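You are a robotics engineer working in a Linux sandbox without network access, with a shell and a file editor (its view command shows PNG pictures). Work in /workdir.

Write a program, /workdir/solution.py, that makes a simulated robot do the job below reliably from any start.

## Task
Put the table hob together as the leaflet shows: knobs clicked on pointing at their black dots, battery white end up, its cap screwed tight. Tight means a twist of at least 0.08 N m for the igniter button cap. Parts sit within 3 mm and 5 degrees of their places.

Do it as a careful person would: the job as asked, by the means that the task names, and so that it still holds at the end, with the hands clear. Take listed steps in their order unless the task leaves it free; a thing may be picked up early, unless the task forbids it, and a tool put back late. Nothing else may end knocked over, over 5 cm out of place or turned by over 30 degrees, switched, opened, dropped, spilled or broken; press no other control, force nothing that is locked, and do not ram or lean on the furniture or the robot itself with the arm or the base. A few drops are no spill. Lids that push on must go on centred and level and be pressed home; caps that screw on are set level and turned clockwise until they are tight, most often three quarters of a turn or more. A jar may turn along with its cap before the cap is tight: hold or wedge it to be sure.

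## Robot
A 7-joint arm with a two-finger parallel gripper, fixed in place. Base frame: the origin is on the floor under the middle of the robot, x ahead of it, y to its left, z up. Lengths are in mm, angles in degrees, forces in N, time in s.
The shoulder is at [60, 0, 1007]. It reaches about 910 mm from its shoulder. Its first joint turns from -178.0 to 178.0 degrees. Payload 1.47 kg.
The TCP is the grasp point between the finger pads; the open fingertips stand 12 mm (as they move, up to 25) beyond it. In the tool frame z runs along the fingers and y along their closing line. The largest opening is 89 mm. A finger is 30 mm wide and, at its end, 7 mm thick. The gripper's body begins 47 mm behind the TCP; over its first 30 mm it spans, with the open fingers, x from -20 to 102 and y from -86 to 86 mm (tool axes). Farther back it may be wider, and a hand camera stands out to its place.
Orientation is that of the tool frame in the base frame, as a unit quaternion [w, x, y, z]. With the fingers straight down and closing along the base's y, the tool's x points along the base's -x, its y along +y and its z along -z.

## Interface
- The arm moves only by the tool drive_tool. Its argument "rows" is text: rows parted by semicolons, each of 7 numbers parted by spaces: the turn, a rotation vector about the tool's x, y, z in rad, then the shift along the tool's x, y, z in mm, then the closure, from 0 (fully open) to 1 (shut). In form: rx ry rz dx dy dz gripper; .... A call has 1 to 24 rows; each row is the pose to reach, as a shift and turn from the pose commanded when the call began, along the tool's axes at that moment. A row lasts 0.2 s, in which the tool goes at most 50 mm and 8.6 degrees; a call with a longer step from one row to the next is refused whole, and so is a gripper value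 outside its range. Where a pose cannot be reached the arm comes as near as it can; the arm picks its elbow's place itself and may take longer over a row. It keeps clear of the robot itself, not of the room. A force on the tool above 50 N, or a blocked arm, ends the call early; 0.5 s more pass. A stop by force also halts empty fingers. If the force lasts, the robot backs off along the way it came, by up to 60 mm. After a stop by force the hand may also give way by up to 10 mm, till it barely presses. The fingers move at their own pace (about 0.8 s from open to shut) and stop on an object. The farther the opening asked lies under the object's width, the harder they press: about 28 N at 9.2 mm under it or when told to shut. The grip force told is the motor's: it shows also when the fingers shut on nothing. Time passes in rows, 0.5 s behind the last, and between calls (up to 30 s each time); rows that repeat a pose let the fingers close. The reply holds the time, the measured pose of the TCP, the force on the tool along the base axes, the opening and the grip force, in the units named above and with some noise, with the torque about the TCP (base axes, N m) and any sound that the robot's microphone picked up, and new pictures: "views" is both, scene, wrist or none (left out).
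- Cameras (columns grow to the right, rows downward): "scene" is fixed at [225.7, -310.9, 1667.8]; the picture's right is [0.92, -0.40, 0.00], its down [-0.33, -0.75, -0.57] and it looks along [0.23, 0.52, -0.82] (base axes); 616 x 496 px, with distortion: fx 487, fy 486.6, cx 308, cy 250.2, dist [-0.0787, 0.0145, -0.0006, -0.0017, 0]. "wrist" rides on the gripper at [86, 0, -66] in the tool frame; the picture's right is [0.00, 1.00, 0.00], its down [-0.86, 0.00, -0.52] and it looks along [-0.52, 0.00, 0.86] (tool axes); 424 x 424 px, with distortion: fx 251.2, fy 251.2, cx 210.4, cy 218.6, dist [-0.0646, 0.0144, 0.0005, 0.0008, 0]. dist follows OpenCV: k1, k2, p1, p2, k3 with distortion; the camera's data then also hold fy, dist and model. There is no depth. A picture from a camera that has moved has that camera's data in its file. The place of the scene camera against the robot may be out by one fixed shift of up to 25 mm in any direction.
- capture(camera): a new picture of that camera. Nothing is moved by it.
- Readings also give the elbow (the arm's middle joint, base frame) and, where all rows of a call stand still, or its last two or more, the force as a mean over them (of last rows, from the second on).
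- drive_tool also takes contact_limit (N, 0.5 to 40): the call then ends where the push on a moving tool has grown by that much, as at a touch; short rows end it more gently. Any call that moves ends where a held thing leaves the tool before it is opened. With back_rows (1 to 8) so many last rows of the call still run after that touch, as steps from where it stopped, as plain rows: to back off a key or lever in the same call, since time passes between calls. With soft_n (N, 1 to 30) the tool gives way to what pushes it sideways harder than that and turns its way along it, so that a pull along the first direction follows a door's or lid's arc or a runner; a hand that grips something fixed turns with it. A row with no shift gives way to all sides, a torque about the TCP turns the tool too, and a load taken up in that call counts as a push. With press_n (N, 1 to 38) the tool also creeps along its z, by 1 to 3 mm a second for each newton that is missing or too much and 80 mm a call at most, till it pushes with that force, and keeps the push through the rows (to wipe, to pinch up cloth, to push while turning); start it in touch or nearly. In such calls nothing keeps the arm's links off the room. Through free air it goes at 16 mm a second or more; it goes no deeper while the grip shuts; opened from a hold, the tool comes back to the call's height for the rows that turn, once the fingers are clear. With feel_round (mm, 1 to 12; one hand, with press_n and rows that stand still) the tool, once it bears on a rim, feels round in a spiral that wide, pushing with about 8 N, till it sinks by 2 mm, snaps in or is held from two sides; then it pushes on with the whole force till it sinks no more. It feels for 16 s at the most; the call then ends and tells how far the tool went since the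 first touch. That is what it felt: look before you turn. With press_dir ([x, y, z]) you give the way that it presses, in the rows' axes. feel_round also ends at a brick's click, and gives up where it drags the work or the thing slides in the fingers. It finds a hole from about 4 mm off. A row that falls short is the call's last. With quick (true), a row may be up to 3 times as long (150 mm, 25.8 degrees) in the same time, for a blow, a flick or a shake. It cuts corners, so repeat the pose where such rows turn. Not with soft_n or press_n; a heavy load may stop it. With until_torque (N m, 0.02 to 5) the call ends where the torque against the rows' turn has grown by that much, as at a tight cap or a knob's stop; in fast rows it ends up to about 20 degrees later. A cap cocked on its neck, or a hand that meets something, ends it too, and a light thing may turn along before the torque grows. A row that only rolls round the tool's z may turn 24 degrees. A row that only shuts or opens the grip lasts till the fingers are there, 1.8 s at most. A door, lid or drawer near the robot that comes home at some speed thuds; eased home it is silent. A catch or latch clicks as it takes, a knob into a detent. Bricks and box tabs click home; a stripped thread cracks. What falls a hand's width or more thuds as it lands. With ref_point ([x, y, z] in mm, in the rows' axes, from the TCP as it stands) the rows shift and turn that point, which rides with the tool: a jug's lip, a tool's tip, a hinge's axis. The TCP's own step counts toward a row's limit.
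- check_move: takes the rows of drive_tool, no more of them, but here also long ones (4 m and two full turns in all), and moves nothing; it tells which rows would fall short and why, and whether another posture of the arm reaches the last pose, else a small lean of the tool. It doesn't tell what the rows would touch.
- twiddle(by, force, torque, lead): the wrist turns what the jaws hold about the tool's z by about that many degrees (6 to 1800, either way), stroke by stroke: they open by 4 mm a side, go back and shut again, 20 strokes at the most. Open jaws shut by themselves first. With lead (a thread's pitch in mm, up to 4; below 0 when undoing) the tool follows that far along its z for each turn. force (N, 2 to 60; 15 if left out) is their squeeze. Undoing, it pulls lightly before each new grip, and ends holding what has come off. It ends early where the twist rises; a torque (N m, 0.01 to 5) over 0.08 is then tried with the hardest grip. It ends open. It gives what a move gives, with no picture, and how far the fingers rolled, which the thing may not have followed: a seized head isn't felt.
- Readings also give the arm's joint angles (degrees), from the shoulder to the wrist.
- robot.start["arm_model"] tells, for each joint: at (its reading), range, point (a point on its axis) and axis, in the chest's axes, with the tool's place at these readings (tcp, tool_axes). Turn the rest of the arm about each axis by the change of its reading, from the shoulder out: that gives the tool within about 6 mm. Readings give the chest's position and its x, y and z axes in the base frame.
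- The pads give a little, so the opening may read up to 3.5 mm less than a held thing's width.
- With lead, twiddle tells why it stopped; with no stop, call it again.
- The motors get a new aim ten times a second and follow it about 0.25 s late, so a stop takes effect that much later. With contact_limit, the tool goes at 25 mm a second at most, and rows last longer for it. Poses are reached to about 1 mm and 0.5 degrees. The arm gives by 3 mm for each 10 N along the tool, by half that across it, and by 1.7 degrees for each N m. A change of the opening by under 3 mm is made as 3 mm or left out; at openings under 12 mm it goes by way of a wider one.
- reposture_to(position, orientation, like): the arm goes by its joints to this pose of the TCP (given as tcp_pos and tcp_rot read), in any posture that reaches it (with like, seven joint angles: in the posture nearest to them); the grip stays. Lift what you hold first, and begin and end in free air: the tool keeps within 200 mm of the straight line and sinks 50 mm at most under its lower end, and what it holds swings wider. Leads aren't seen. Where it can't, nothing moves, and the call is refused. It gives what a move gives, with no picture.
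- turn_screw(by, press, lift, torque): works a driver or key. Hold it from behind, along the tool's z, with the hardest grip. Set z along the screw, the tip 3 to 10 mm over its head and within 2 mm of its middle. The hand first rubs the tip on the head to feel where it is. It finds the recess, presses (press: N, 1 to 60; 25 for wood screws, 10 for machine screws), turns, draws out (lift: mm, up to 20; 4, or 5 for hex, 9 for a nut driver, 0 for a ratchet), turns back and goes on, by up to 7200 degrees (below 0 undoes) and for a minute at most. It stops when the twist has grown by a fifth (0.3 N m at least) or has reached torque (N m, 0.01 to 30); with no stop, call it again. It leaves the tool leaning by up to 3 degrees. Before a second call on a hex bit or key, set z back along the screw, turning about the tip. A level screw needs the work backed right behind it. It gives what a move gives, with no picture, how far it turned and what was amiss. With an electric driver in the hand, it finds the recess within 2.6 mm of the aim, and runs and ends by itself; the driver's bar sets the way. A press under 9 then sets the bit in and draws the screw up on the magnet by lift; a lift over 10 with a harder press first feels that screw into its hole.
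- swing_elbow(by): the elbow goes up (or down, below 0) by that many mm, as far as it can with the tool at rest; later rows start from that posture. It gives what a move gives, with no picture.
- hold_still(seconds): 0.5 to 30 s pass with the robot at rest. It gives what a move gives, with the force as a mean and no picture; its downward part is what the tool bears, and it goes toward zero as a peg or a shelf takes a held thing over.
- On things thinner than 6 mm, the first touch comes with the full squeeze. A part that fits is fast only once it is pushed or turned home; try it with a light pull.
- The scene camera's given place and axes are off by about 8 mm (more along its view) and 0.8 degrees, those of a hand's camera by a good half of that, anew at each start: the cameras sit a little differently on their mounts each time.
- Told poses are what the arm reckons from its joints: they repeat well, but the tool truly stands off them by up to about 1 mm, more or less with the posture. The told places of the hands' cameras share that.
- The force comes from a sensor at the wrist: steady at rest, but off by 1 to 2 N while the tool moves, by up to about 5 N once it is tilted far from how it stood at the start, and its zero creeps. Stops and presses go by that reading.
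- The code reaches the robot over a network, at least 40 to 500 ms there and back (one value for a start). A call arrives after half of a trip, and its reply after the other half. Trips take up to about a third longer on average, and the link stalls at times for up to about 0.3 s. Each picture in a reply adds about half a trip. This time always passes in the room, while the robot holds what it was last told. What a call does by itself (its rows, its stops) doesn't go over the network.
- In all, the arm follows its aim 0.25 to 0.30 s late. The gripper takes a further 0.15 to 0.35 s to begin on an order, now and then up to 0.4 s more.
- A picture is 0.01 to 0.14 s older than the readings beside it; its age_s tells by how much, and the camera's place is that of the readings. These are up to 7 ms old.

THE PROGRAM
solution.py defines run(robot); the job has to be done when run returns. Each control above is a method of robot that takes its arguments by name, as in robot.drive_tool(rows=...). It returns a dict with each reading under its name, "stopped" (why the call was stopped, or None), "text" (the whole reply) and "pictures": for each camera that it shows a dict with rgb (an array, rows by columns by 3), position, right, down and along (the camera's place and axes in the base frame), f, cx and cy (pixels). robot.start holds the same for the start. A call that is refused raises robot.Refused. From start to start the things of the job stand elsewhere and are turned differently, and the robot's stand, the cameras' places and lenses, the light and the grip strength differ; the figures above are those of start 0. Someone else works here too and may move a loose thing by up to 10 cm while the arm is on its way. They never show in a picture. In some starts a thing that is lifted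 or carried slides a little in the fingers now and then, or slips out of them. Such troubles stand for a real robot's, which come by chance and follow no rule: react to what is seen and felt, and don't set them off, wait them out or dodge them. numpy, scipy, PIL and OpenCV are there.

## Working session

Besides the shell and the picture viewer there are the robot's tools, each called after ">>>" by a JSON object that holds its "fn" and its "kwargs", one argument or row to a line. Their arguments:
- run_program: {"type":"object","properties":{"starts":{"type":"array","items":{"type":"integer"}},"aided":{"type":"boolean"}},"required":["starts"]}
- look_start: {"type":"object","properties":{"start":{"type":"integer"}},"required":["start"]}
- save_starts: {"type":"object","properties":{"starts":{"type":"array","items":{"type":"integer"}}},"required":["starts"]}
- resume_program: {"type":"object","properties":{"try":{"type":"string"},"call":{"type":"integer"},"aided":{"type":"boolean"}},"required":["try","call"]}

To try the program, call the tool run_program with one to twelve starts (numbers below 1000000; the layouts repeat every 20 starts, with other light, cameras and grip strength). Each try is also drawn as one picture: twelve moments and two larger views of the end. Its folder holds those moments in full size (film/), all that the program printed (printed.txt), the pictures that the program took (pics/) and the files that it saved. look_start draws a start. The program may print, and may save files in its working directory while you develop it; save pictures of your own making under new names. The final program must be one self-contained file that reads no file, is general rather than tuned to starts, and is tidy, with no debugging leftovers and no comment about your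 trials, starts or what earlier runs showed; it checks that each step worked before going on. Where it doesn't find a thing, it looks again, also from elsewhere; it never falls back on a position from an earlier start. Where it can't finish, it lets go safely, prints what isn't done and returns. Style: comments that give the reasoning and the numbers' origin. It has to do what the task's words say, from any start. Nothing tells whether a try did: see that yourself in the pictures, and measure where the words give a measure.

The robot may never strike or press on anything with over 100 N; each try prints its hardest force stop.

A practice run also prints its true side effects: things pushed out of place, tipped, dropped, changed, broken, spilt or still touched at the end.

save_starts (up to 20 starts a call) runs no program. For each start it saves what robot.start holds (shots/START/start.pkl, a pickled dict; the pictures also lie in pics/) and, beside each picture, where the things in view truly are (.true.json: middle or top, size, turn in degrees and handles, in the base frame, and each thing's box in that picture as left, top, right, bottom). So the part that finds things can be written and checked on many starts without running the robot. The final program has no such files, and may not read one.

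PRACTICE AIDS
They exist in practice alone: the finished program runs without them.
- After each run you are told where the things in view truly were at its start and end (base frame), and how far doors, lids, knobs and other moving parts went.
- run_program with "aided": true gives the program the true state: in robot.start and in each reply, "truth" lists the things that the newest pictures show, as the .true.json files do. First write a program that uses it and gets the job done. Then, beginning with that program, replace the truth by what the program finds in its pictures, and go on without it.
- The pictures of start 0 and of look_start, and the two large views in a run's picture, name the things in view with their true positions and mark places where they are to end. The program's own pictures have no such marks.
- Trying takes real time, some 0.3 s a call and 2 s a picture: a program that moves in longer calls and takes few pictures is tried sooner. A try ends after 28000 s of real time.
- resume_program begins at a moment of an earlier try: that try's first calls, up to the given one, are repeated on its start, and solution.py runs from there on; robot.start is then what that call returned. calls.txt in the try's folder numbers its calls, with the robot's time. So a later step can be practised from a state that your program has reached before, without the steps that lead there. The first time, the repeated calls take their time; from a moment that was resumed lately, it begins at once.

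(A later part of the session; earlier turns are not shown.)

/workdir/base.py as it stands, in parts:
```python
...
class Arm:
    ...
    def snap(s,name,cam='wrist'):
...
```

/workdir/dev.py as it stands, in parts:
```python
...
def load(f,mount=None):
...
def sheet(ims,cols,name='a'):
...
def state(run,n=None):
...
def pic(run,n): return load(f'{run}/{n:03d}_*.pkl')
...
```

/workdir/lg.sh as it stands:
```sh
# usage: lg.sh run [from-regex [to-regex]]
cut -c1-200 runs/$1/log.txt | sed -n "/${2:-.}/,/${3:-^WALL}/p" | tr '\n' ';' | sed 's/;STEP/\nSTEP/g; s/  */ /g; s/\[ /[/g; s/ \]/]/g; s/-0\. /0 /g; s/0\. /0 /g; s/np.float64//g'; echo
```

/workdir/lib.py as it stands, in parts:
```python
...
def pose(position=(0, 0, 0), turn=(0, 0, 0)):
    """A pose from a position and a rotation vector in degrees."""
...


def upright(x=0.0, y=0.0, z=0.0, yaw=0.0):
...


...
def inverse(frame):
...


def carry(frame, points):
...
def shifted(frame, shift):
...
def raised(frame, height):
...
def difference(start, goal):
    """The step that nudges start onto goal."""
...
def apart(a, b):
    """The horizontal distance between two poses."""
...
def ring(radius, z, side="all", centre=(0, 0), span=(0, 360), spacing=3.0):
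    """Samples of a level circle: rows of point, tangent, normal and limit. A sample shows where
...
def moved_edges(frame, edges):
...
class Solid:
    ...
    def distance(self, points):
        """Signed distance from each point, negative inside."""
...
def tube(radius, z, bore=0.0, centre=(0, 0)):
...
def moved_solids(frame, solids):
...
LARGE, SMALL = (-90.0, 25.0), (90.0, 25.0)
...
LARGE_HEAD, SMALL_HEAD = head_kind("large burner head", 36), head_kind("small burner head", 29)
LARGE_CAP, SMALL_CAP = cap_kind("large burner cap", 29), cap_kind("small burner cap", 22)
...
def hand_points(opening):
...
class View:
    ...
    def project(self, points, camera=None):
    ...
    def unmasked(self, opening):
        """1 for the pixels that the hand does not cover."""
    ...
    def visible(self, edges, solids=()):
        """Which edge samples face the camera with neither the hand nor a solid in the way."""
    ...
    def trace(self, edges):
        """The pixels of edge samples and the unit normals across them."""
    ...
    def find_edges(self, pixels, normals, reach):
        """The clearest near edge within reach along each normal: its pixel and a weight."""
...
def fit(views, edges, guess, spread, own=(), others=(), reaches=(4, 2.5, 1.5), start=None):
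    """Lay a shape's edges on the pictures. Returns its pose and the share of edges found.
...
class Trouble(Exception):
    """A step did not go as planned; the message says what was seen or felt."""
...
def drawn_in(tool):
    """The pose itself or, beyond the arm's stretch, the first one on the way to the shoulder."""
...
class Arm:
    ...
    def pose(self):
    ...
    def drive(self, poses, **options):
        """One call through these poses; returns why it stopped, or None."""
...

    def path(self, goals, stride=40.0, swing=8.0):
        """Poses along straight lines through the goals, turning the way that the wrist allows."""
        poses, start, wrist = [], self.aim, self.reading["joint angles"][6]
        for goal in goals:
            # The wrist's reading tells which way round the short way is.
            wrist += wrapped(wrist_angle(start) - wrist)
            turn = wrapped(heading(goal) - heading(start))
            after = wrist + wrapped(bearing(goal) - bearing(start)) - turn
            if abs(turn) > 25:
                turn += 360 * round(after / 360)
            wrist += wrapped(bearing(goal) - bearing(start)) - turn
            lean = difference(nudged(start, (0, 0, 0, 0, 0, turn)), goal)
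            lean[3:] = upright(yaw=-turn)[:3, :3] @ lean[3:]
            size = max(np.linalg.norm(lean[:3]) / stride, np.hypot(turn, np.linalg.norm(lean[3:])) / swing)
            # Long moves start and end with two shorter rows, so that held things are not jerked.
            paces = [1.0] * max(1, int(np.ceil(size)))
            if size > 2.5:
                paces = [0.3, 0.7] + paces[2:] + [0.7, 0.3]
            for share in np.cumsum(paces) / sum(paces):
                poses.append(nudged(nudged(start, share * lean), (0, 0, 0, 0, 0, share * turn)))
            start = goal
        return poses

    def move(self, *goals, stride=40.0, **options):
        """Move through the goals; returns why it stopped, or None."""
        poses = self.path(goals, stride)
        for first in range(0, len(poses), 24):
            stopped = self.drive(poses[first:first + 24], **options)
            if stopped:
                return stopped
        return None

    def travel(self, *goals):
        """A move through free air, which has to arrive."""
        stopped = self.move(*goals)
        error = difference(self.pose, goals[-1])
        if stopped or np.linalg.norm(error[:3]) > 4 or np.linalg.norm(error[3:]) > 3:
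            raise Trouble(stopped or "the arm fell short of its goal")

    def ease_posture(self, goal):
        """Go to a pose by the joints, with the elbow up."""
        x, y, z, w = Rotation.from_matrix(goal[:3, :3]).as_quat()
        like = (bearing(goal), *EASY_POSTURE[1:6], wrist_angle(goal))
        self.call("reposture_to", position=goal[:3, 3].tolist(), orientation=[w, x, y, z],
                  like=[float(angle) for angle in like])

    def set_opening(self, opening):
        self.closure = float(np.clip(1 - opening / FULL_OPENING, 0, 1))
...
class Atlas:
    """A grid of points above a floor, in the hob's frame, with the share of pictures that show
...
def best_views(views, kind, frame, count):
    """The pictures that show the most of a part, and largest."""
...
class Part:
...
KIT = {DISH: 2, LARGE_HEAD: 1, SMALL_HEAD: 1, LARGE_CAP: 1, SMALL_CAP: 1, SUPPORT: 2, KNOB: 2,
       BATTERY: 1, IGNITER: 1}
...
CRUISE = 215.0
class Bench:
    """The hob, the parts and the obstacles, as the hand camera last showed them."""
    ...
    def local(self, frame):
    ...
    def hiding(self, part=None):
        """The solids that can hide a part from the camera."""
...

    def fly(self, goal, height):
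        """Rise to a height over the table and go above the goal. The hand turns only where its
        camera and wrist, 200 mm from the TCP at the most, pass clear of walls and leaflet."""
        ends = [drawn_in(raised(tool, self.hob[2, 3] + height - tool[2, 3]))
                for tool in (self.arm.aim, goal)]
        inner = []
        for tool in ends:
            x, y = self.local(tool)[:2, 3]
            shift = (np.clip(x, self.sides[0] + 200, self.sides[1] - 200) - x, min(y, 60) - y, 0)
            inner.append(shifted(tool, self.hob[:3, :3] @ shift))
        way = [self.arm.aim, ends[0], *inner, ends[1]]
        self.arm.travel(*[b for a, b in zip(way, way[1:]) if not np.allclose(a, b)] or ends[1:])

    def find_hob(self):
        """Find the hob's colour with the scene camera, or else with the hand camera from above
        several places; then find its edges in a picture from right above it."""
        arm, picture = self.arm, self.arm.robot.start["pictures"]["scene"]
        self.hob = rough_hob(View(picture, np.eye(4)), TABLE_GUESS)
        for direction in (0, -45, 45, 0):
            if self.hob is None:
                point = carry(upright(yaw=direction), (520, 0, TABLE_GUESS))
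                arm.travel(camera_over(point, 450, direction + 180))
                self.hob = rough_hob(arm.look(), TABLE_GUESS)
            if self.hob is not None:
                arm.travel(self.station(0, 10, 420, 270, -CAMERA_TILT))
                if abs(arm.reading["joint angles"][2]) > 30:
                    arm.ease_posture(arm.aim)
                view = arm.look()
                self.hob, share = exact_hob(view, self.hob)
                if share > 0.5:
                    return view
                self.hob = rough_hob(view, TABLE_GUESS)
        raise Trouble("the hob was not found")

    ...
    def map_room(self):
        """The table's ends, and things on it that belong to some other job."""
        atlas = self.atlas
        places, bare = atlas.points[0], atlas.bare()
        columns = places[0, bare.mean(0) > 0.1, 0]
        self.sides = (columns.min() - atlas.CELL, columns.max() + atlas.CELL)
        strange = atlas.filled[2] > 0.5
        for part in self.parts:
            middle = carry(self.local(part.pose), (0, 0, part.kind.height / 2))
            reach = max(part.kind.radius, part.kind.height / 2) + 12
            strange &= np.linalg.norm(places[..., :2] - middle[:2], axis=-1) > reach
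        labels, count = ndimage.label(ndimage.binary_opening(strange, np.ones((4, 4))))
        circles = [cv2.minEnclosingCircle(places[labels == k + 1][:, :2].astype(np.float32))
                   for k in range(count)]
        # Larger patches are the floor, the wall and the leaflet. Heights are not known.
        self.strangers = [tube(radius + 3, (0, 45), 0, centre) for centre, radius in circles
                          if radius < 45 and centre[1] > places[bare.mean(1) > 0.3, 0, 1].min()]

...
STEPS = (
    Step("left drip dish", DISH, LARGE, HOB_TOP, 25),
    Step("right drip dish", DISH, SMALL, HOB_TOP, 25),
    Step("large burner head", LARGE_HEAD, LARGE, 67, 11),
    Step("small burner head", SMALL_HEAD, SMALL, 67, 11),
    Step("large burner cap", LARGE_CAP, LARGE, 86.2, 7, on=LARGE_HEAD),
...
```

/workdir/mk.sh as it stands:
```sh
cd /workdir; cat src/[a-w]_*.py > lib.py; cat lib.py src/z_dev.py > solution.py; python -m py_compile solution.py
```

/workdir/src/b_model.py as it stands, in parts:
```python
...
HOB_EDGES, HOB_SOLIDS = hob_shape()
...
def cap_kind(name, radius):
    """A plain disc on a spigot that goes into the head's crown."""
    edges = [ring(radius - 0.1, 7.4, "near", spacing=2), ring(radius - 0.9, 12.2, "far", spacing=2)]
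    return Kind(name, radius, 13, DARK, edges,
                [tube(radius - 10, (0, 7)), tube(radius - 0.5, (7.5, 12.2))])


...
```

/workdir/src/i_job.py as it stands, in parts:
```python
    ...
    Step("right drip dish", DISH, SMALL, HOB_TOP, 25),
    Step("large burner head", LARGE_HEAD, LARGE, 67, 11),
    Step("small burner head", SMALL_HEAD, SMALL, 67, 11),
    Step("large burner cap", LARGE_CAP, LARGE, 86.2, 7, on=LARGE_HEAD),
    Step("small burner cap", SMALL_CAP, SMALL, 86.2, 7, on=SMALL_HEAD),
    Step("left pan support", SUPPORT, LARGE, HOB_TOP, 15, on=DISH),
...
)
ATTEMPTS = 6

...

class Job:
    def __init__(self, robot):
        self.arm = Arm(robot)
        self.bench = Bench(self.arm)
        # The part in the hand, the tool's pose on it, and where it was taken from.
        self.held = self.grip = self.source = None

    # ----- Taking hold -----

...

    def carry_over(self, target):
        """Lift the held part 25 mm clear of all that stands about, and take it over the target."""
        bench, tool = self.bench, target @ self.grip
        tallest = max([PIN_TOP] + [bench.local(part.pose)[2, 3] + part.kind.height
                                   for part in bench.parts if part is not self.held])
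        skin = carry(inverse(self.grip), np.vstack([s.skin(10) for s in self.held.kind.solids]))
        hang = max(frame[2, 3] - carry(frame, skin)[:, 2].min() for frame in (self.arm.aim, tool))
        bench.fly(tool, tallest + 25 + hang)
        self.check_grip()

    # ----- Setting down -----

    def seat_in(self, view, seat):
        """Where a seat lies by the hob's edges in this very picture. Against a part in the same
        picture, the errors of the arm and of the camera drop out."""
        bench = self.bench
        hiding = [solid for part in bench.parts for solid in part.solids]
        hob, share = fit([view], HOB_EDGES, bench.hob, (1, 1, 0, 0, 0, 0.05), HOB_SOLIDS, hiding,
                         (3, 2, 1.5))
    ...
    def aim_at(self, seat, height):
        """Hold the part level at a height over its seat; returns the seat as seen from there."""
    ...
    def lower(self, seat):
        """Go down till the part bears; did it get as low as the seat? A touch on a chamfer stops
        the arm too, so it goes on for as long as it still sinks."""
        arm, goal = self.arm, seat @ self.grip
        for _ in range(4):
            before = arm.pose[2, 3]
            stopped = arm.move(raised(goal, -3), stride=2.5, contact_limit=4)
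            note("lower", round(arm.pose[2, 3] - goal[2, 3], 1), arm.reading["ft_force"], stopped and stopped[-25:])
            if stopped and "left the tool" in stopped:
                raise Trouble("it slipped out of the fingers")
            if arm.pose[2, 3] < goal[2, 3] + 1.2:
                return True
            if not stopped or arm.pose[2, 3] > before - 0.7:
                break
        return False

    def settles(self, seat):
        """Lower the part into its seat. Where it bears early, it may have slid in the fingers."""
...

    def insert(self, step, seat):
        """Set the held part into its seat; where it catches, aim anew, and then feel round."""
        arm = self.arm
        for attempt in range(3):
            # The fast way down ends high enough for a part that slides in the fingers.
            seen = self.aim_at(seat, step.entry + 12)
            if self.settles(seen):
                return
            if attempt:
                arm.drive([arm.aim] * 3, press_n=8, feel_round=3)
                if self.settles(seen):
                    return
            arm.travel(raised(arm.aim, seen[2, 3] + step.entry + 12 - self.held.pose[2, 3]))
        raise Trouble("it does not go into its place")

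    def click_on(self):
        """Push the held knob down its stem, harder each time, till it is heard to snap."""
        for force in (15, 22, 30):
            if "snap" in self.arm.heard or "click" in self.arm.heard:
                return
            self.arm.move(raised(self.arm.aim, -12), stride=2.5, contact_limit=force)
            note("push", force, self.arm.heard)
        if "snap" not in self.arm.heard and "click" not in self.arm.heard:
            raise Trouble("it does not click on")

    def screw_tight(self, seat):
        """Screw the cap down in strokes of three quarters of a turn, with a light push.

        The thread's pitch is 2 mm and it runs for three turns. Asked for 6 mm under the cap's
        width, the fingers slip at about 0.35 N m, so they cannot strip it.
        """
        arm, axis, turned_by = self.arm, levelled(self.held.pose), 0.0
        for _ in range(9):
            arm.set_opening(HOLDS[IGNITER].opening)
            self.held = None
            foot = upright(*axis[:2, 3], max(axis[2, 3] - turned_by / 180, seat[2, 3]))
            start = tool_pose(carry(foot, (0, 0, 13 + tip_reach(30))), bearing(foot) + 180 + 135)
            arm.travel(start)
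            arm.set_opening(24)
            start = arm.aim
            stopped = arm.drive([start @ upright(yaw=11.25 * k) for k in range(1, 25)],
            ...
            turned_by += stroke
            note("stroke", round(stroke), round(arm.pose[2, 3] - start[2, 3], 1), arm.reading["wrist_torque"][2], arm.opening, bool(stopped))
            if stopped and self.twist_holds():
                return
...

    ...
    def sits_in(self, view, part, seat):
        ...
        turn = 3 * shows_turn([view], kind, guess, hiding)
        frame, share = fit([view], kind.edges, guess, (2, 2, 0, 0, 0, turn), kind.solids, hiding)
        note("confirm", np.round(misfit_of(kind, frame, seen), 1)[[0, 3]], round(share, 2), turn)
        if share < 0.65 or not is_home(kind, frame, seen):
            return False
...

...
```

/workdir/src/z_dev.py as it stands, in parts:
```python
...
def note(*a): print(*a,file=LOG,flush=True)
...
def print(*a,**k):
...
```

View /workdir/v/a.png

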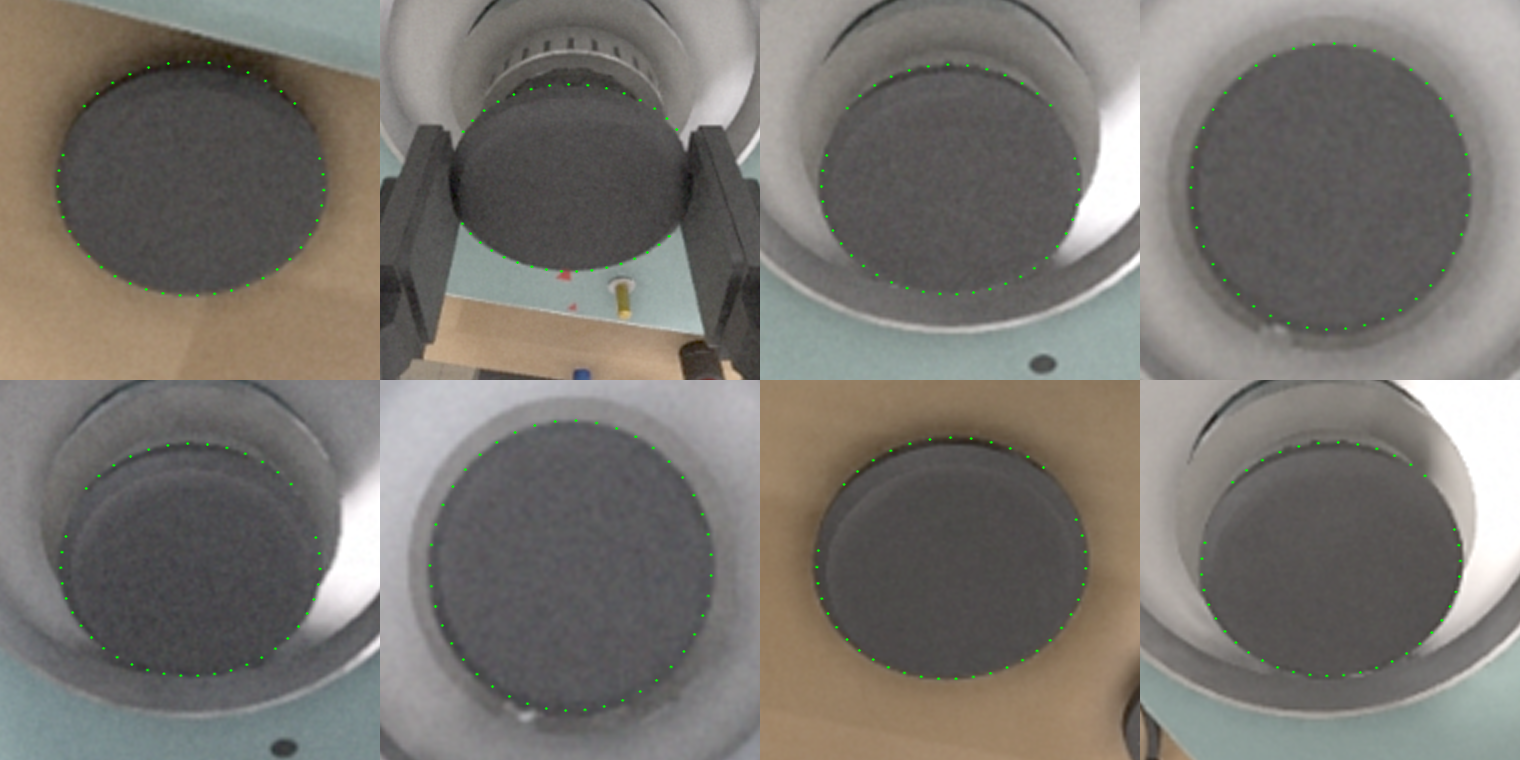

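```bash
cd /workdir; cat > t19.py <<'E'
exec(open('dev.py').read())
import re
cases=[]
for run in ['016_start2','016_start3','016_start5','016_start6','015_start1']:
    run='runs/'+run; hob,m,g,parts=state(run); log=open(run+'/log.txt').read()
    for kind,c in((LARGE_CAP,LARGE),(SMALL_CAP,SMALL)):
        f0=[p for k,p,_ in parts if k is kind][0]
        vs=[pic(run,n) for n in range(1,11)]
        for v in vs: v.camera=v.told@m
        for v in best_views(vs,kind,f0,2): cases.append(('S',kind,v,f0))
        for blk in log.split('STEP ')[1:]:
            if blk.startswith(kind.name):
                for n in re.findall(r'\[(\d+)\] ',blk):
                    fn=glob.glob(f'{run}/{int(n):03d}_*.pkl')[0]
                    if 'look_at' in fn: cases.append(('L',kind,load(fn),f0))
                    if 'confirm' in fn: cases.append(('C',kind,load(fn),hob@upright(*c,86.8)))
def ev(dn,zn,df,zf):
    out={}
    for t,kind,v,f in cases:
        r=kind.radius; e=np.vstack([ring(r+dn,zn,'near',spacing=2),ring(r+df,zf,'far',spacing=2)])
        g,s=fit([v],e,f,(2,2,0,0,0,0),kind.solids); out.setdefault(t,[]).append(s)
    return ' '.join(f"{t} {np.mean(s):.2f}/{np.min(s):.2f}" for t,s in out.items())
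for p in [(-.1,7.4,-.9,12.2),(0,7.4,0,11),(0,7.4,0,10.5),(0,7.4,0,10),(0,7.4,-.3,11),(0,8,0,10.5),(0,7,0,10.5),(-.3,7.4,-.3,11.5),(0,9,0,10.5),(0,6,0,10.5)]: print(p,ev(*p))
pickle.dump([(t,k.name,f) for t,k,v,f in cases],open('/tmp/x.pk','wb'))
# breakdown
for t,kind,v,f in cases:
    if t=='S': continue
    r=kind.radius; e=np.vstack([ring(r,7.4,'near',spacing=2),ring(r,10.8,'far',spacing=2)]); g,s=fit([v],e,f,(2,2,0,0,0,0),kind.solids)
    ee=moved_edges(g,e); vis=v.visible(ee,moved_solids(g,kind.solids)); px,n=v.trace(ee[vis]); at,w=v.find_edges(px,n,1.5); res=((at-px)*n).sum(1)
    near=(e[vis,2]<9)
    if s<0.75: print(t,round(s,2),'grain',round(v.grain,1),'near',near.sum(),'weak',(w[near]<=.2).sum(),'off',((w>.2)&(abs(res)>.9))[near].sum(),'far',(~near).sum(),'weak',(w[~near]<=.2).sum(),'off',((w>.2)&(abs(res)>.9))[~near].sum())
E
python t19.py
```

```text
(-0.1, 7.4, -0.9, 12.2) S 0.90/0.68 L 0.75/0.59 C 0.70/0.52
(0, 7.4, 0, 11) S 0.97/0.76 L 0.95/0.82 C 0.92/0.78
(0, 7.4, 0, 10.5) S 0.96/0.76 L 0.88/0.70 C 0.90/0.69
(0, 7.4, 0, 10) S 0.96/0.73 L 0.92/0.77 C 0.90/0.72
(0, 7.4, -0.3, 11) S 0.96/0.76 L 0.87/0.67 C 0.89/0.68
(0, 8, 0, 10.5) S 0.96/0.69 L 0.93/0.77 C 0.89/0.69
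(0, 7, 0, 10.5) S 0.96/0.76 L 0.92/0.71 C 0.91/0.73
(-0.3, 7.4, -0.3, 11.5) S 0.96/0.76 L 0.90/0.73 C 0.90/0.71
(0, 9, 0, 10.5) S 0.94/0.73 L 0.90/0.62 C 0.78/0.69
(0, 6, 0, 10.5) S 0.97/0.78 L 0.95/0.84 C 0.91/0.77
C 0.73 grain 3.0 near 25 weak 3 off 0 far 58 weak 11 off 8
```

```bash
cd /workdir; python - <<'E'
def sub(f,a,b,n=1):
    s=open(f).read(); assert s.count(a)>=1,(f,a); open(f,'w').write(s.replace(a,b))
sub('src/b_model.py','[ring(radius - 0.1, 7.4, "near", spacing=2), ring(radius - 0.9, 12.2, "far", spacing=2)]','[ring(radius, 7.2, "near", spacing=2), ring(radius, 11.0, "far", spacing=2)]')
sub('src/b_model.py','[tube(radius - 10, (0, 7)), tube(radius - 0.5, (7.5, 12.2))]','[tube(radius - 10, (0, 7)), tube(radius - 0.5, (7.5, 12))]')
E
sh mk.sh; cat > cases.py <<'E'
exec(open('dev.py').read())
import re
def cases(runs):
    out=[]
    for run in runs:
        hob,m,g,parts=state(run); log=open(run+'/log.txt').read()
        vs=[pic(run,n) for n in range(1,11)]
        for v in vs: v.camera=v.told@m
        allsol=lambda skip:[s for k,p,_ in parts if p is not skip for s in moved_solids(p,k.solids)]+moved_solids(hob,HOB_SOLIDS)
        for k,p,_ in parts:
            for v in best_views(vs,k,p,2): out.append(('S',k,v,p,allsol(p)))
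        for blk in log.split('STEP ')[1:]:
            st=[s for s in STEPS if blk.startswith(s.words)][0]; k=st.kind
            for n in re.findall(r'\[(\d+)\] ',blk):
                fn=glob.glob(f'{run}/{int(n):03d}_*.pkl')[0]
                if 'look_at' in fn and '!!' not in blk:
                    v=load(fn); p=min((p for kk,p,_ in parts if kk is k),key=lambda p:apart(p,v.tool))
                    if apart(p,v.tool)<90: out.append(('L',k,v,p,allsol(p)))
                if 'confirm' in fn:
                    out.append(('C',k,load(fn),hob@st.seat,moved_solids(hob,HOB_SOLIDS)+[x for s in STEPS[:STEPS.index(st)] for x in moved_solids(hob@s.seat,s.kind.solids)]))
    return out
E
cat > t20.py <<'E'
exec(open('cases.py').read())
C=cases(glob.glob('runs/016_*')+['runs/015_start1'])
for kind in KIT:
    if kind in(SMALL_CAP,): continue
    e=kind.edges; key=np.c_[np.round(np.hypot(e[:,0],e[:,1]),1)*~kind.is_mark,np.round(e[:,2],1)*np.isinf(e[:,9]),kind.is_mark]; U,inv=np.unique(key,axis=0,return_inverse=True); inv=inv.ravel()
    st={}; sh={}
    for t,k,v,f,o in C:
        if k is not kind: continue
        g,s=fit([v],e,f,(2,2,0,0,0,2 if kind.period else 0),kind.solids,o); sh.setdefault(t,[]).append(s)
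        ee=moved_edges(g,e); vis=v.visible(ee,moved_solids(g,kind.solids)+o)
        if vis.sum()<3: continue
        px,n=v.trace(ee[vis]); at,w=v.find_edges(px,n,2.5); res=((at-px)*n).sum(1)
        out=ee[vis,:3]-g[:3,3]; out[:,2]=0; out/=np.linalg.norm(out,axis=1)[:,None]; gain=((v.project(ee[vis,:3]+out)-px)*n).sum(1)
        for u,ww,r,gg in zip(inv[vis],w,res,gain): st.setdefault((u,t),[]).append((ww>.2 and abs(r)<.9,r/gg if ww>.2 and abs(gg)>.3 else np.nan))
    print(kind.name,' '.join(f"{t} {np.mean(s):.2f}/{np.min(s):.2f}" for t,s in sh.items()))
    for u in range(len(U)):
        print('    ',U[u],' '.join(f"{t} n{len(st[u,t])} hit {np.mean([a for a,b in st[u,t]]):.2f} dr {np.nanmedian([b for a,b in st[u,t]]):.2f} |" for t in 'SLC' if (u,t) in st))
E
python t20.py 2>/dev/null
```

```text
drip dish S 0.95/0.87 L 0.83/0.09 C 0.74/0.57
     [34.9  2.3  0. ] S n1460 hit 1.00 dr -0.20 | L n730 hit 0.91 dr 0.03 | C n633 hit 0.77 dr -0.02 |
     [59.2  2.   0. ] S n1147 hit 0.76 dr -0.09 | L n445 hit 0.81 dr 0.03 | C n653 hit 0.78 dr -0.14 |
     [63.1 15.   0. ] S n232 hit 0.97 dr 0.24 | L n88 hit 0.70 dr 0.04 | C n121 hit 0.64 dr -0.13 |
     [63.2 15.   0. ] S n1369 hit 0.97 dr 0.19 | L n518 hit 0.73 dr 0.05 | C n787 hit 0.58 dr -0.21 |
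large burner head S 0.97/0.92 L 0.91/0.88 C 0.85/0.80
     [ 0.  10.3  1. ] S n61 hit 0.69 dr nan | L n24 hit 0.83 dr nan | C n19 hit 0.74 dr nan |
     [ 0.  13.3  1. ] S n76 hit 0.95 dr nan | L n25 hit 0.96 dr nan | C n26 hit 0.92 dr nan |
     [ 6.8 13.3  0. ] S n140 hit 1.00 dr -0.22 | L n70 hit 1.00 dr -0.01 | C n70 hit 1.00 dr -0.04 |
     [21. 26.  0.] S n110 hit 1.00 dr 0.20 | L n71 hit 0.89 dr -0.11 | C n65 hit 0.98 dr -0.11 |
     [25.7 26.   0. ] S n530 hit 0.99 dr -0.03 | L n265 hit 0.85 dr 0.28 | C n265 hit 0.84 dr 0.10 |
     [36.  13.3  0. ] S n690 hit 0.95 dr 0.01 | L n313 hit 0.92 dr 0.06 | C n350 hit 0.76 dr 0.03 |
small burner head S 0.86/0.05 L 0.91/0.82 C 0.73/0.69
     [ 0.  10.3  1. ] S n60 hit 0.63 dr nan |
     [ 0.  13.3  1. ] S n77 hit 0.88 dr nan | C n2 hit 0.50 dr nan |
     [ 6.8 13.3  0. ] S n122 hit 0.95 dr -0.20 | L n55 hit 0.89 dr 0.03 | C n66 hit 0.79 dr 0.14 |
     [14. 26.  0.] S n94 hit 0.79 dr -0.14 | L n52 hit 0.62 dr -0.47 | C n49 hit 0.51 dr -0.64 |
     [18.7 26.   0. ] S n364 hit 0.87 dr -0.11 | L n195 hit 0.92 dr 0.23 | C n195 hit 0.77 dr 0.36 |
     [29.  13.3  0. ] S n523 hit 0.94 dr 0.10 | L n277 hit 0.95 dr 0.07 | C n280 hit 0.67 dr 0.27 |
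large burner cap S 0.95/0.78 C 0.90/0.75 L 1.00/1.00
     [29.   7.2  0. ] S n121 hit 0.69 dr 0.24 | L n62 hit 1.00 dr 0.12 | C n122 hit 0.97 dr 0.12 |
     [29. 11.  0.] S n651 hit 1.00 dr -0.01 | L n174 hit 1.00 dr 0.08 | C n473 hit 0.88 dr 0.10 |
pan support S 0.98/0.94 L 0.95/0.89 C 0.89/0.78
     [ 0.  53.6  1. ] S n1253 hit 0.94 dr -0.01 | L n488 hit 0.87 dr 0.09 | C n500 hit 0.91 dr -0.20 |
     [65.1  1.5  0. ] S n15 hit 1.00 dr -0.10 | L n10 hit 1.00 dr 0.23 |
     [65.1  6.   0. ] S n8 hit 1.00 dr -0.10 |
     [65.2  1.5  0. ] S n769 hit 1.00 dr 0.08 | L n418 hit 0.97 dr 0.24 | C n2 hit 1.00 dr -0.04 |
     [65.2  6.   0. ] S n250 hit 0.96 dr -0.17 | L n22 hit 1.00 dr 0.06 | C n22 hit 0.32 dr -0.17 |
     [71.   1.5  0. ] S n244 hit 0.99 dr 0.05 | L n22 hit 1.00 dr 0.23 | C n20 hit 1.00 dr -0.07 |
     [71.  6.  0.] S n1181 hit 1.00 dr 0.00 | L n420 hit 0.99 dr 0.08 | C n413 hit 0.90 dr -0.22 |
knob S 0.89/0.67 L 0.91/0.82 C 0.94/0.93
     [ 0.  21.7  1. ] S n534 hit 0.69 dr -0.10 | L n198 hit 0.78 dr -0.20 | C n246 hit 0.88 dr -0.16 |
     [ 0.  23.4  1. ] S n560 hit 1.00 dr -0.03 | L n129 hit 1.00 dr 0.07 | C n168 hit 1.00 dr -0.05 |
     [19.   1.5  0. ] S n299 hit 1.00 dr -0.02 | L n75 hit 1.00 dr 0.03 | C n101 hit 1.00 dr -0.02 |
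battery S 0.89/0.78 L 0.96/0.96 C 1.00/1.00
     [7.1 0.  0. ] S n360 hit 0.76 dr -0.33 | L n72 hit 0.90 dr -0.31 | C n21 hit 1.00 dr 0.12 |
     [7.1 0.9 0. ] S n69 hit 1.00 dr -0.05 | L n26 hit 1.00 dr -0.09 |
     [ 7.1 36.2  0. ] S n76 hit 1.00 dr 0.03 | L n28 hit 1.00 dr 0.06 | C n26 hit 1.00 dr -0.05 |
     [ 7.1 48.8  0. ] S n221 hit 1.00 dr -0.03 | L n42 hit 1.00 dr -0.05 | C n41 hit 1.00 dr -0.07 |
igniter button cap S 0.92/0.83 C 1.00/1.00
     [10.1 30.1  0. ] S n239 hit 0.86 dr -0.16 | C n47 hit 1.00 dr 0.03 |
     [14.6  0.7  0. ] S n111 hit 1.00 dr -0.10 | C n28 hit 1.00 dr 0.21 |
     [15.  0.  0.] S n171 hit 0.88 dr -0.09 | C n36 hit 1.00 dr -0.12 |
     [15.  25.9  0. ] S n271 hit 0.89 dr 0.04 | C n55 hit 1.00 dr 0.07 |
```

```bash
cd /workdir; sh lg.sh 016_start5 | grep -E 'knob|battery [01]|right drip' | cut -c1-900; cat > t21.py <<'E'
exec(open('dev.py').read())
class R: start=None
def bench_of(run,n=None,first=1):
    hob,m,g,parts=state(run,n); n=n or 10
    b=Bench(None); b.hob,b.gain=hob,g; b.parts=[]
    for k,p,s in parts: q=Part(k,p); q.seated=s; b.parts.append(q)
    vs=[pic(run,i) for i in range(max(n-9,1)+(n>10),n+1)]
    for v in vs: v.camera=v.told@m; v.mask=v.unmasked(88.8)
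    b.atlas=Atlas(vs,g,hob,0,(-480,540),(-380,210)); b.map_room(); b.views=vs
    return b
if __name__=='__main__':
    ims=[]
    for run in sys.argv[1:]:
        b=bench_of(run); at=b.atlas
        im=(np.dstack([at.filled[2]]*3)*200).astype(np.uint8); im[at.count[2]<0.5]=(90,0,0); im=cv2.resize(im,None,fx=2,fy=2)
        for s in b.strangers: cv2.circle(im,(int((s.frame[0,3]+480)/1.5),int((s.frame[1,3]+380)/1.5)),int(s.half[0]/1.5),(0,0,255),1)
        ims.append(im[::-1])
    sheet(ims,2)
E
python t21.py runs/016_start2 runs/016_start3 runs/016_start5 runs/016_start6
```

```text
[1] PARTS 10 hob [555.4 150.1 739.6] -90.0 mount [0.7 2.3 -6.9 -0.1 0.1 0.1] sides ((-387.0), (540.0)) strangers 5 missing []; [('igniter', 87, -266, 0, 0), ('large b', -50, -195, 0, 0), ('knob', -246, -264, 0, 0), ('small b', 37, -186, 0, 0), ('drip di', 285, -195, 0, 0), ('small b', 149, -169, 0, 0), ('large b', -151, -
STEP right drip dish 0 76.3;[15] look [-0.8 -5. 0.] 0.07 0;!! right drip dish: it is not where it was seen
STEP right drip dish 1 89.6;PARTS 24 hob [555.4 150.1 739.6] -90.0 mount [0.7 2.3 -6.9 -0.1 0.1 0.1] sides ((-387.0), (540.0)) strangers 8 missing []; [('small b', 37, -186, 0, 0), ('igniter', 87, -266, 0, 0), ('large b', -51, -195, 0, 0), ('knob', -246, -264, 0, 0), ('drip di', 313, -132, 0, 0), ('small b', 149, -169, 0, 0), ('large b', -151, -;[25] look [-0.6 0.7 0.] 0.86 0;gripped 4.5 0 9;[26] held [0.6 -0.3 -0.1 -0.4 0.1 0.] 0.81;[27] held [0 0.1 -0.1 0 0 0.] 0.9;hob [-0.5 0.2] 0.67;lower -0.4 [0.3, 0.5, 0.5] far along as the tool got;[28] hob [-0.4 0.2] 0.91;confirm [0.5 0.] 0.68 0
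STEP left knob 0 355.1;[53] look [0.1 -0.2 0.2] 0.91 8;gripped 14.1 -90 0;[54] held [0.2 0.2 0.5 0 0.1 0.] 0.9;[55] held [0.2 0 0.4 0 0.2 0.] 1.0;hob [-0.2 0.] 0.97;lower -0.4 [-0.4, 0.1, 1.0] far along as the tool got;push 15 ;HEARD snap 391.3;push 22 snap;[56] hob [-0.4 0.2] 1.0;confirm [0.2 0.6] 0.95 3
STEP right knob 0 396.6;[57] look [0 -0.3 -0.1] 0.92 8;gripped 14.1 -90 0;[58] held [0.1 0 0.6 0 0.1 -0.1] 0.88;[59] held [0.2 0 0.4 0 0.2 -0.1] 1.0;hob [-0.3 0.2] 1.0;lower 0.0 [-0.1, 0.3, 0.8] far along as the tool got;push 15 ;push 22 ;HEARD snap 429.0;push 30 snap;!! right knob: the arm fell short of its goal
STEP right knob 1 437.3;PARTS 68 hob [555.4 150.1 739.6] -90.0 mount [0.7 2.3 -6.9 -0.1 0.1 0.1] sides ((-387.0), (540.0)) strangers 7 missing []; [('igniter', 87, -266, 0, 0), ('battery', 14, -243, 0, 0), ('knob', 38, -81, 62, 0)];[69] look [-0.6 0.7 0.9] 0.91 8;gripped 14.1 -90 0;HEARD pop 491.2;[70] held [-0.1 -0.2 0.8 0 0 -0.2] 0.9;[71] held [0.3 0 0.6 0 0.1 -0.] 0.9;hob [-0.8 0.5] 1.0;lower 9.1 [-0.3, 0.3, 0.3] far along as the tool got;lower 9.3 [0.0, 0.5, 0.4] far along as the tool got;[72] held [0.3 0 0.6 0 0.1 0.] 0.9;set [0.3 9.8 0.2 0.1];[73] held [0.2 0 0.4 0 0.1 -0.] 1.0;hob [-0.8 0.6] 0.98;[74] held [0.2 0 0.3 0 0.2 -0.] 1.0;hob [-0.8 0.4] 0.95;lower -0.3 [0.0, 0.2, 1.0] far along as the tool got;push 15 ;HEARD snap 512.5;push 22 snap;[75] hob [-0.7 0.6] 1.0;confirm [0.1 0.4] 0.97 3
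STEP battery 0 517.7;[76] look [-0.2 -0.1 0.] 0.96 0;gripped 14.1 0 0;HEARD thud 533.2;SLIP at [412.2, 60.2, 932.4] 533.2;!! battery: stopped in row 11: the held thing left the tool; the commanded pose is now the measured one
STEP battery 1 538.2;PARTS 85 hob [555.4 150.1 739.6] -90.0 mount [0.7 2.3 -6.9 -0.1 0.1 0.1] sides ((-387.0), (540.0)) strangers 7 missing []; [('igniter', 87, -266, 0, 0), ('battery', 48, -215, 7, 90)];!! battery: the hand cannot get at it
```

View /workdir/v/a.png

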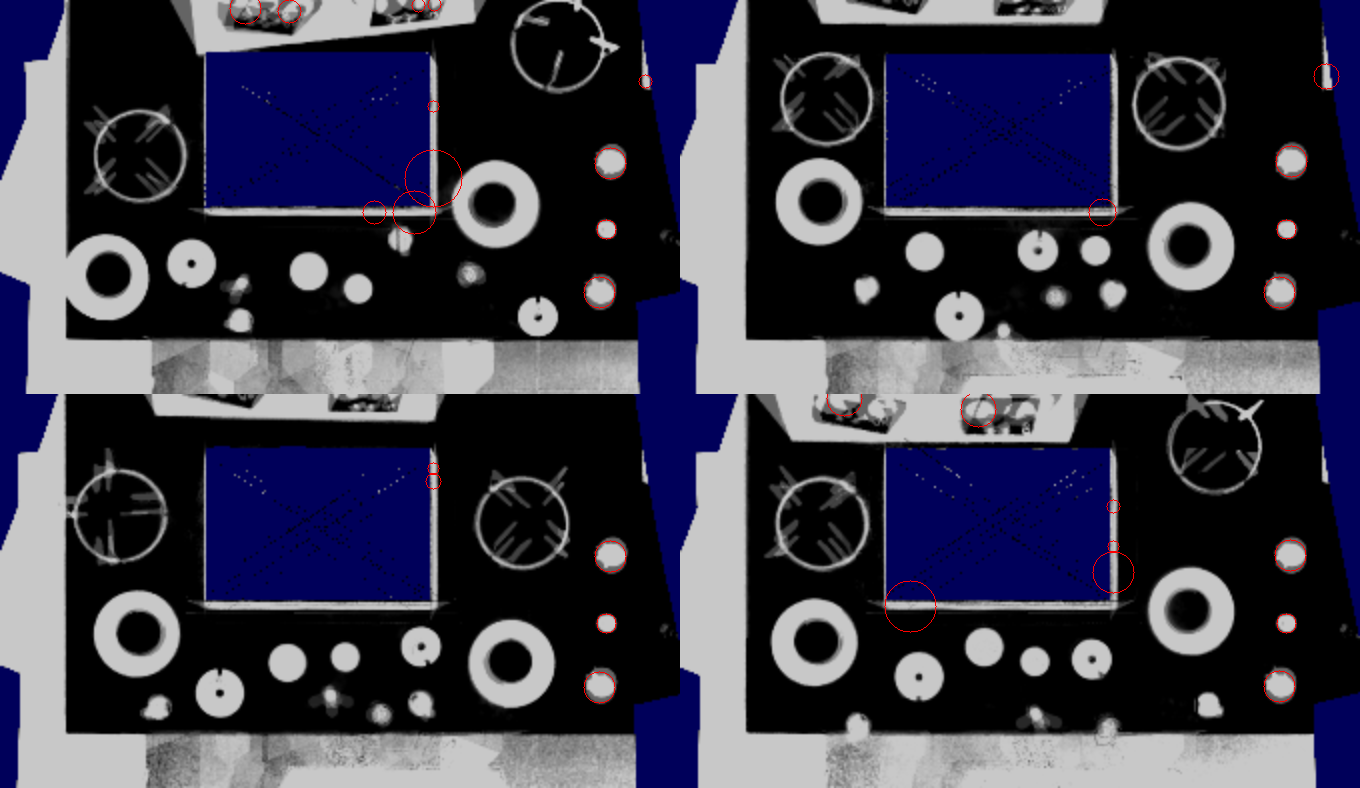

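```bash
cd /workdir; cat > ed.py <<'E'
def sub(f,a,b):
    f='src/'+f+'.py'; s=open(f).read(); assert s.count(a)==1,(f,a,s.count(a)); open(f,'w').write(s.replace(a,b))
def between(f,a,b,new):
    f='src/'+f+'.py'; s=open(f).read(); i=s.index(a); j=s.index(b,i) if b else len(s); open(f,'w').write(s[:i]+new+s[j:])
E
python - <<'E'
from ed import *
sub('h_bench','''        strange = atlas.filled[2] > 0.5
''','''        strange = (atlas.filled[2] > 0.5) & (HOB_SOLIDS[0].distance(places) > 6)
''')
between('h_bench','    def fly(self, goal, height):','    def find_hob','''    def route(self, goal, height):
        """A level way at a height over the table, from above the tool to above the goal. The hand
        turns only where its camera and wrist, within 200 mm of the TCP, clear walls and leaflet."""
        ends = [drawn_in(raised(tool, self.hob[2, 3] + height - tool[2, 3]))
                for tool in (self.arm.aim, goal)]
        way = ends[:1]
        for tool in ends:
            x, y = self.local(tool)[:2, 3]
            shift = (np.clip(x, self.sides[0] + 200, self.sides[1] - 200) - x, min(y, 60) - y, 0)
            way.append(shifted(tool, self.hob[:3, :3] @ shift))
        return way + ends[1:]

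    def fly(self, goal, height):
        self.arm.travel(*self.route(goal, height))

    def least_height(self, goal, points, part):
        """The height at which these points of the tool frame just pass over all that is on the
        route to the goal."""
        start, *way = self.route(goal, CRUISE)
        swept = np.vstack([carry(tool, points) for tool in self.arm.path(way, 15, start)])
        room = swept[:, 2].min() - self.hob[2, 3]
        for solid in self.hiding(part) + moved_solids(self.hob, self.strangers):
            over = solid.distance(np.c_[swept[:, :2], 0 * swept[:, 2] + solid.frame[2, 3]]) < 10
            room = min(room, swept[over, 2].min(initial=np.inf) - solid.skin(30)[:, 2].max())
        return CRUISE - room

''')
sub('d_arm','''    def path(self, goals, stride=40.0, swing=8.0):
        """Poses along straight lines through the goals, turning the way that the wrist allows."""
        poses, start, wrist = [], self.aim, self.reading["joint angles"][6]
        for goal in goals:
''','''    def path(self, goals, stride, start):
        """Poses along straight lines through the goals, turning the way that the wrist allows."""
        poses, wrist = [], self.reading["joint angles"][6]
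        for goal in goals:
            if poses and np.allclose(start, goal):
                continue
''')
sub('d_arm','''            size = max(np.linalg.norm(lean[:3]) / stride, np.hypot(turn, np.linalg.norm(lean[3:])) / swing)
''','''            size = max(np.linalg.norm(lean[:3]) / stride, np.linalg.norm([turn, *lean[3:]]) / 8)
''')
sub('d_arm','poses = self.path(goals, stride)','poses = self.path(goals, stride, self.aim)')
between('d_arm','    def travel(','    def ease_posture','''    def travel(self, *goals):
        """A move through free air, which has to arrive. What is left over is made up once."""
        for way in (goals, goals[-1:]):
            stopped = self.move(*way)
            error = difference(self.pose, goals[-1])
            if stopped:
                raise Trouble("it slipped out" if "left the tool" in stopped else stopped)
            if np.linalg.norm(error[:3]) < 4 and np.linalg.norm(error[3:]) < 3:
                return
            note("short", error.round(), self.reading["joint angles"])
            if np.linalg.norm(error[:3]) > 20:
                break
        raise Trouble("the arm fell short of its goal")

''')
between('i_job','    def carry_over(self, target):','    # ----- Setting down','''    def carry_over(self, target):
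        """Take the held part over the target, no higher than it has to go."""
        bench, kind, tool = self.bench, self.held.kind, target @ self.grip
        skin = carry(inverse(self.grip), np.vstack([solid.skin(12) for solid in kind.solids]))
        hand = hand_points(self.arm.opening)[::3]
        height = bench.least_height(tool, np.vstack([skin, hand[hand[:, 2] > -70]]), self.held)
        note("carry", round(height))
        bench.fly(tool, height + headroom(kind))

''')
sub('i_job','''class Job:''','''def headroom(kind):
    """The gap kept under a carried part: it may slide 6 mm in the fingers, or sag by 10 degrees."""
    return 11 + kind.radius / 5


class Job:''')
between('i_job','    def insert(self, step, seat):','    def screw_tight','''    def insert(self, step, seat):
        """Set the held part into its seat. Where it catches, a small part feels round for it; a
        wide one, which that would lever out of the fingers, is aimed anew."""
        arm, height = self.arm, step.entry + headroom(step.kind)
        for _ in range(3):
            seen = self.aim_at(seat, height)
            if self.settles(seen):
                return
            if step.kind.radius < 50:
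                arm.drive([arm.aim] * 3, press_n=8, feel_round=3)
                note("feel", arm.reading["text"][:0], arm.reading["stopped"])
                if self.settles(seen):
                    return
            arm.travel(raised(arm.aim, seen[2, 3] + height - self.held.pose[2, 3]))
        raise Trouble("it does not go into its place")

    def click_on(self):
        """Push the held knob down its stem, harder each time, till it is heard to snap."""
        for force in (22, 30, 38, None):
            if "snap" in self.arm.heard or "click" in self.arm.heard:
                return
            if force:
                self.arm.move(raised(self.arm.aim, -22), stride=2.5, contact_limit=force)
                note("push", force, self.arm.reading["ft_force"])
        raise Trouble("it does not click on")

''')
sub('i_job','''        frame, share = fit([view], kind.edges, guess, (2, 2, 0, 0, 0, turn), kind.solids, hiding)''','''        frame, share = fit([view], kind.edges, guess, (2, 2, 0.1, 0, 0, turn), kind.solids, hiding)''')
sub('i_job','if share < 0.65 or not is_home','if share < 0.55 or not is_home')
sub('i_job','stopped and stopped[-25:])','bool(stopped))')
sub('i_job','"large burner head", LARGE_HEAD, LARGE, 67, 11','"large burner head", LARGE_HEAD, LARGE, 67.3, 11')
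sub('i_job','SMALL, 67, 11','SMALL, 67.3, 11')
sub('i_job','LARGE, 86.2,','LARGE, 86.9,'); sub('i_job','SMALL, 86.2,','SMALL, 86.9,')
E
sed -i 's/^ATTEMPTS = 6/ATTEMPTS = 4/' src/i_job.py; sh mk.sh
```

```text
(no output)
```

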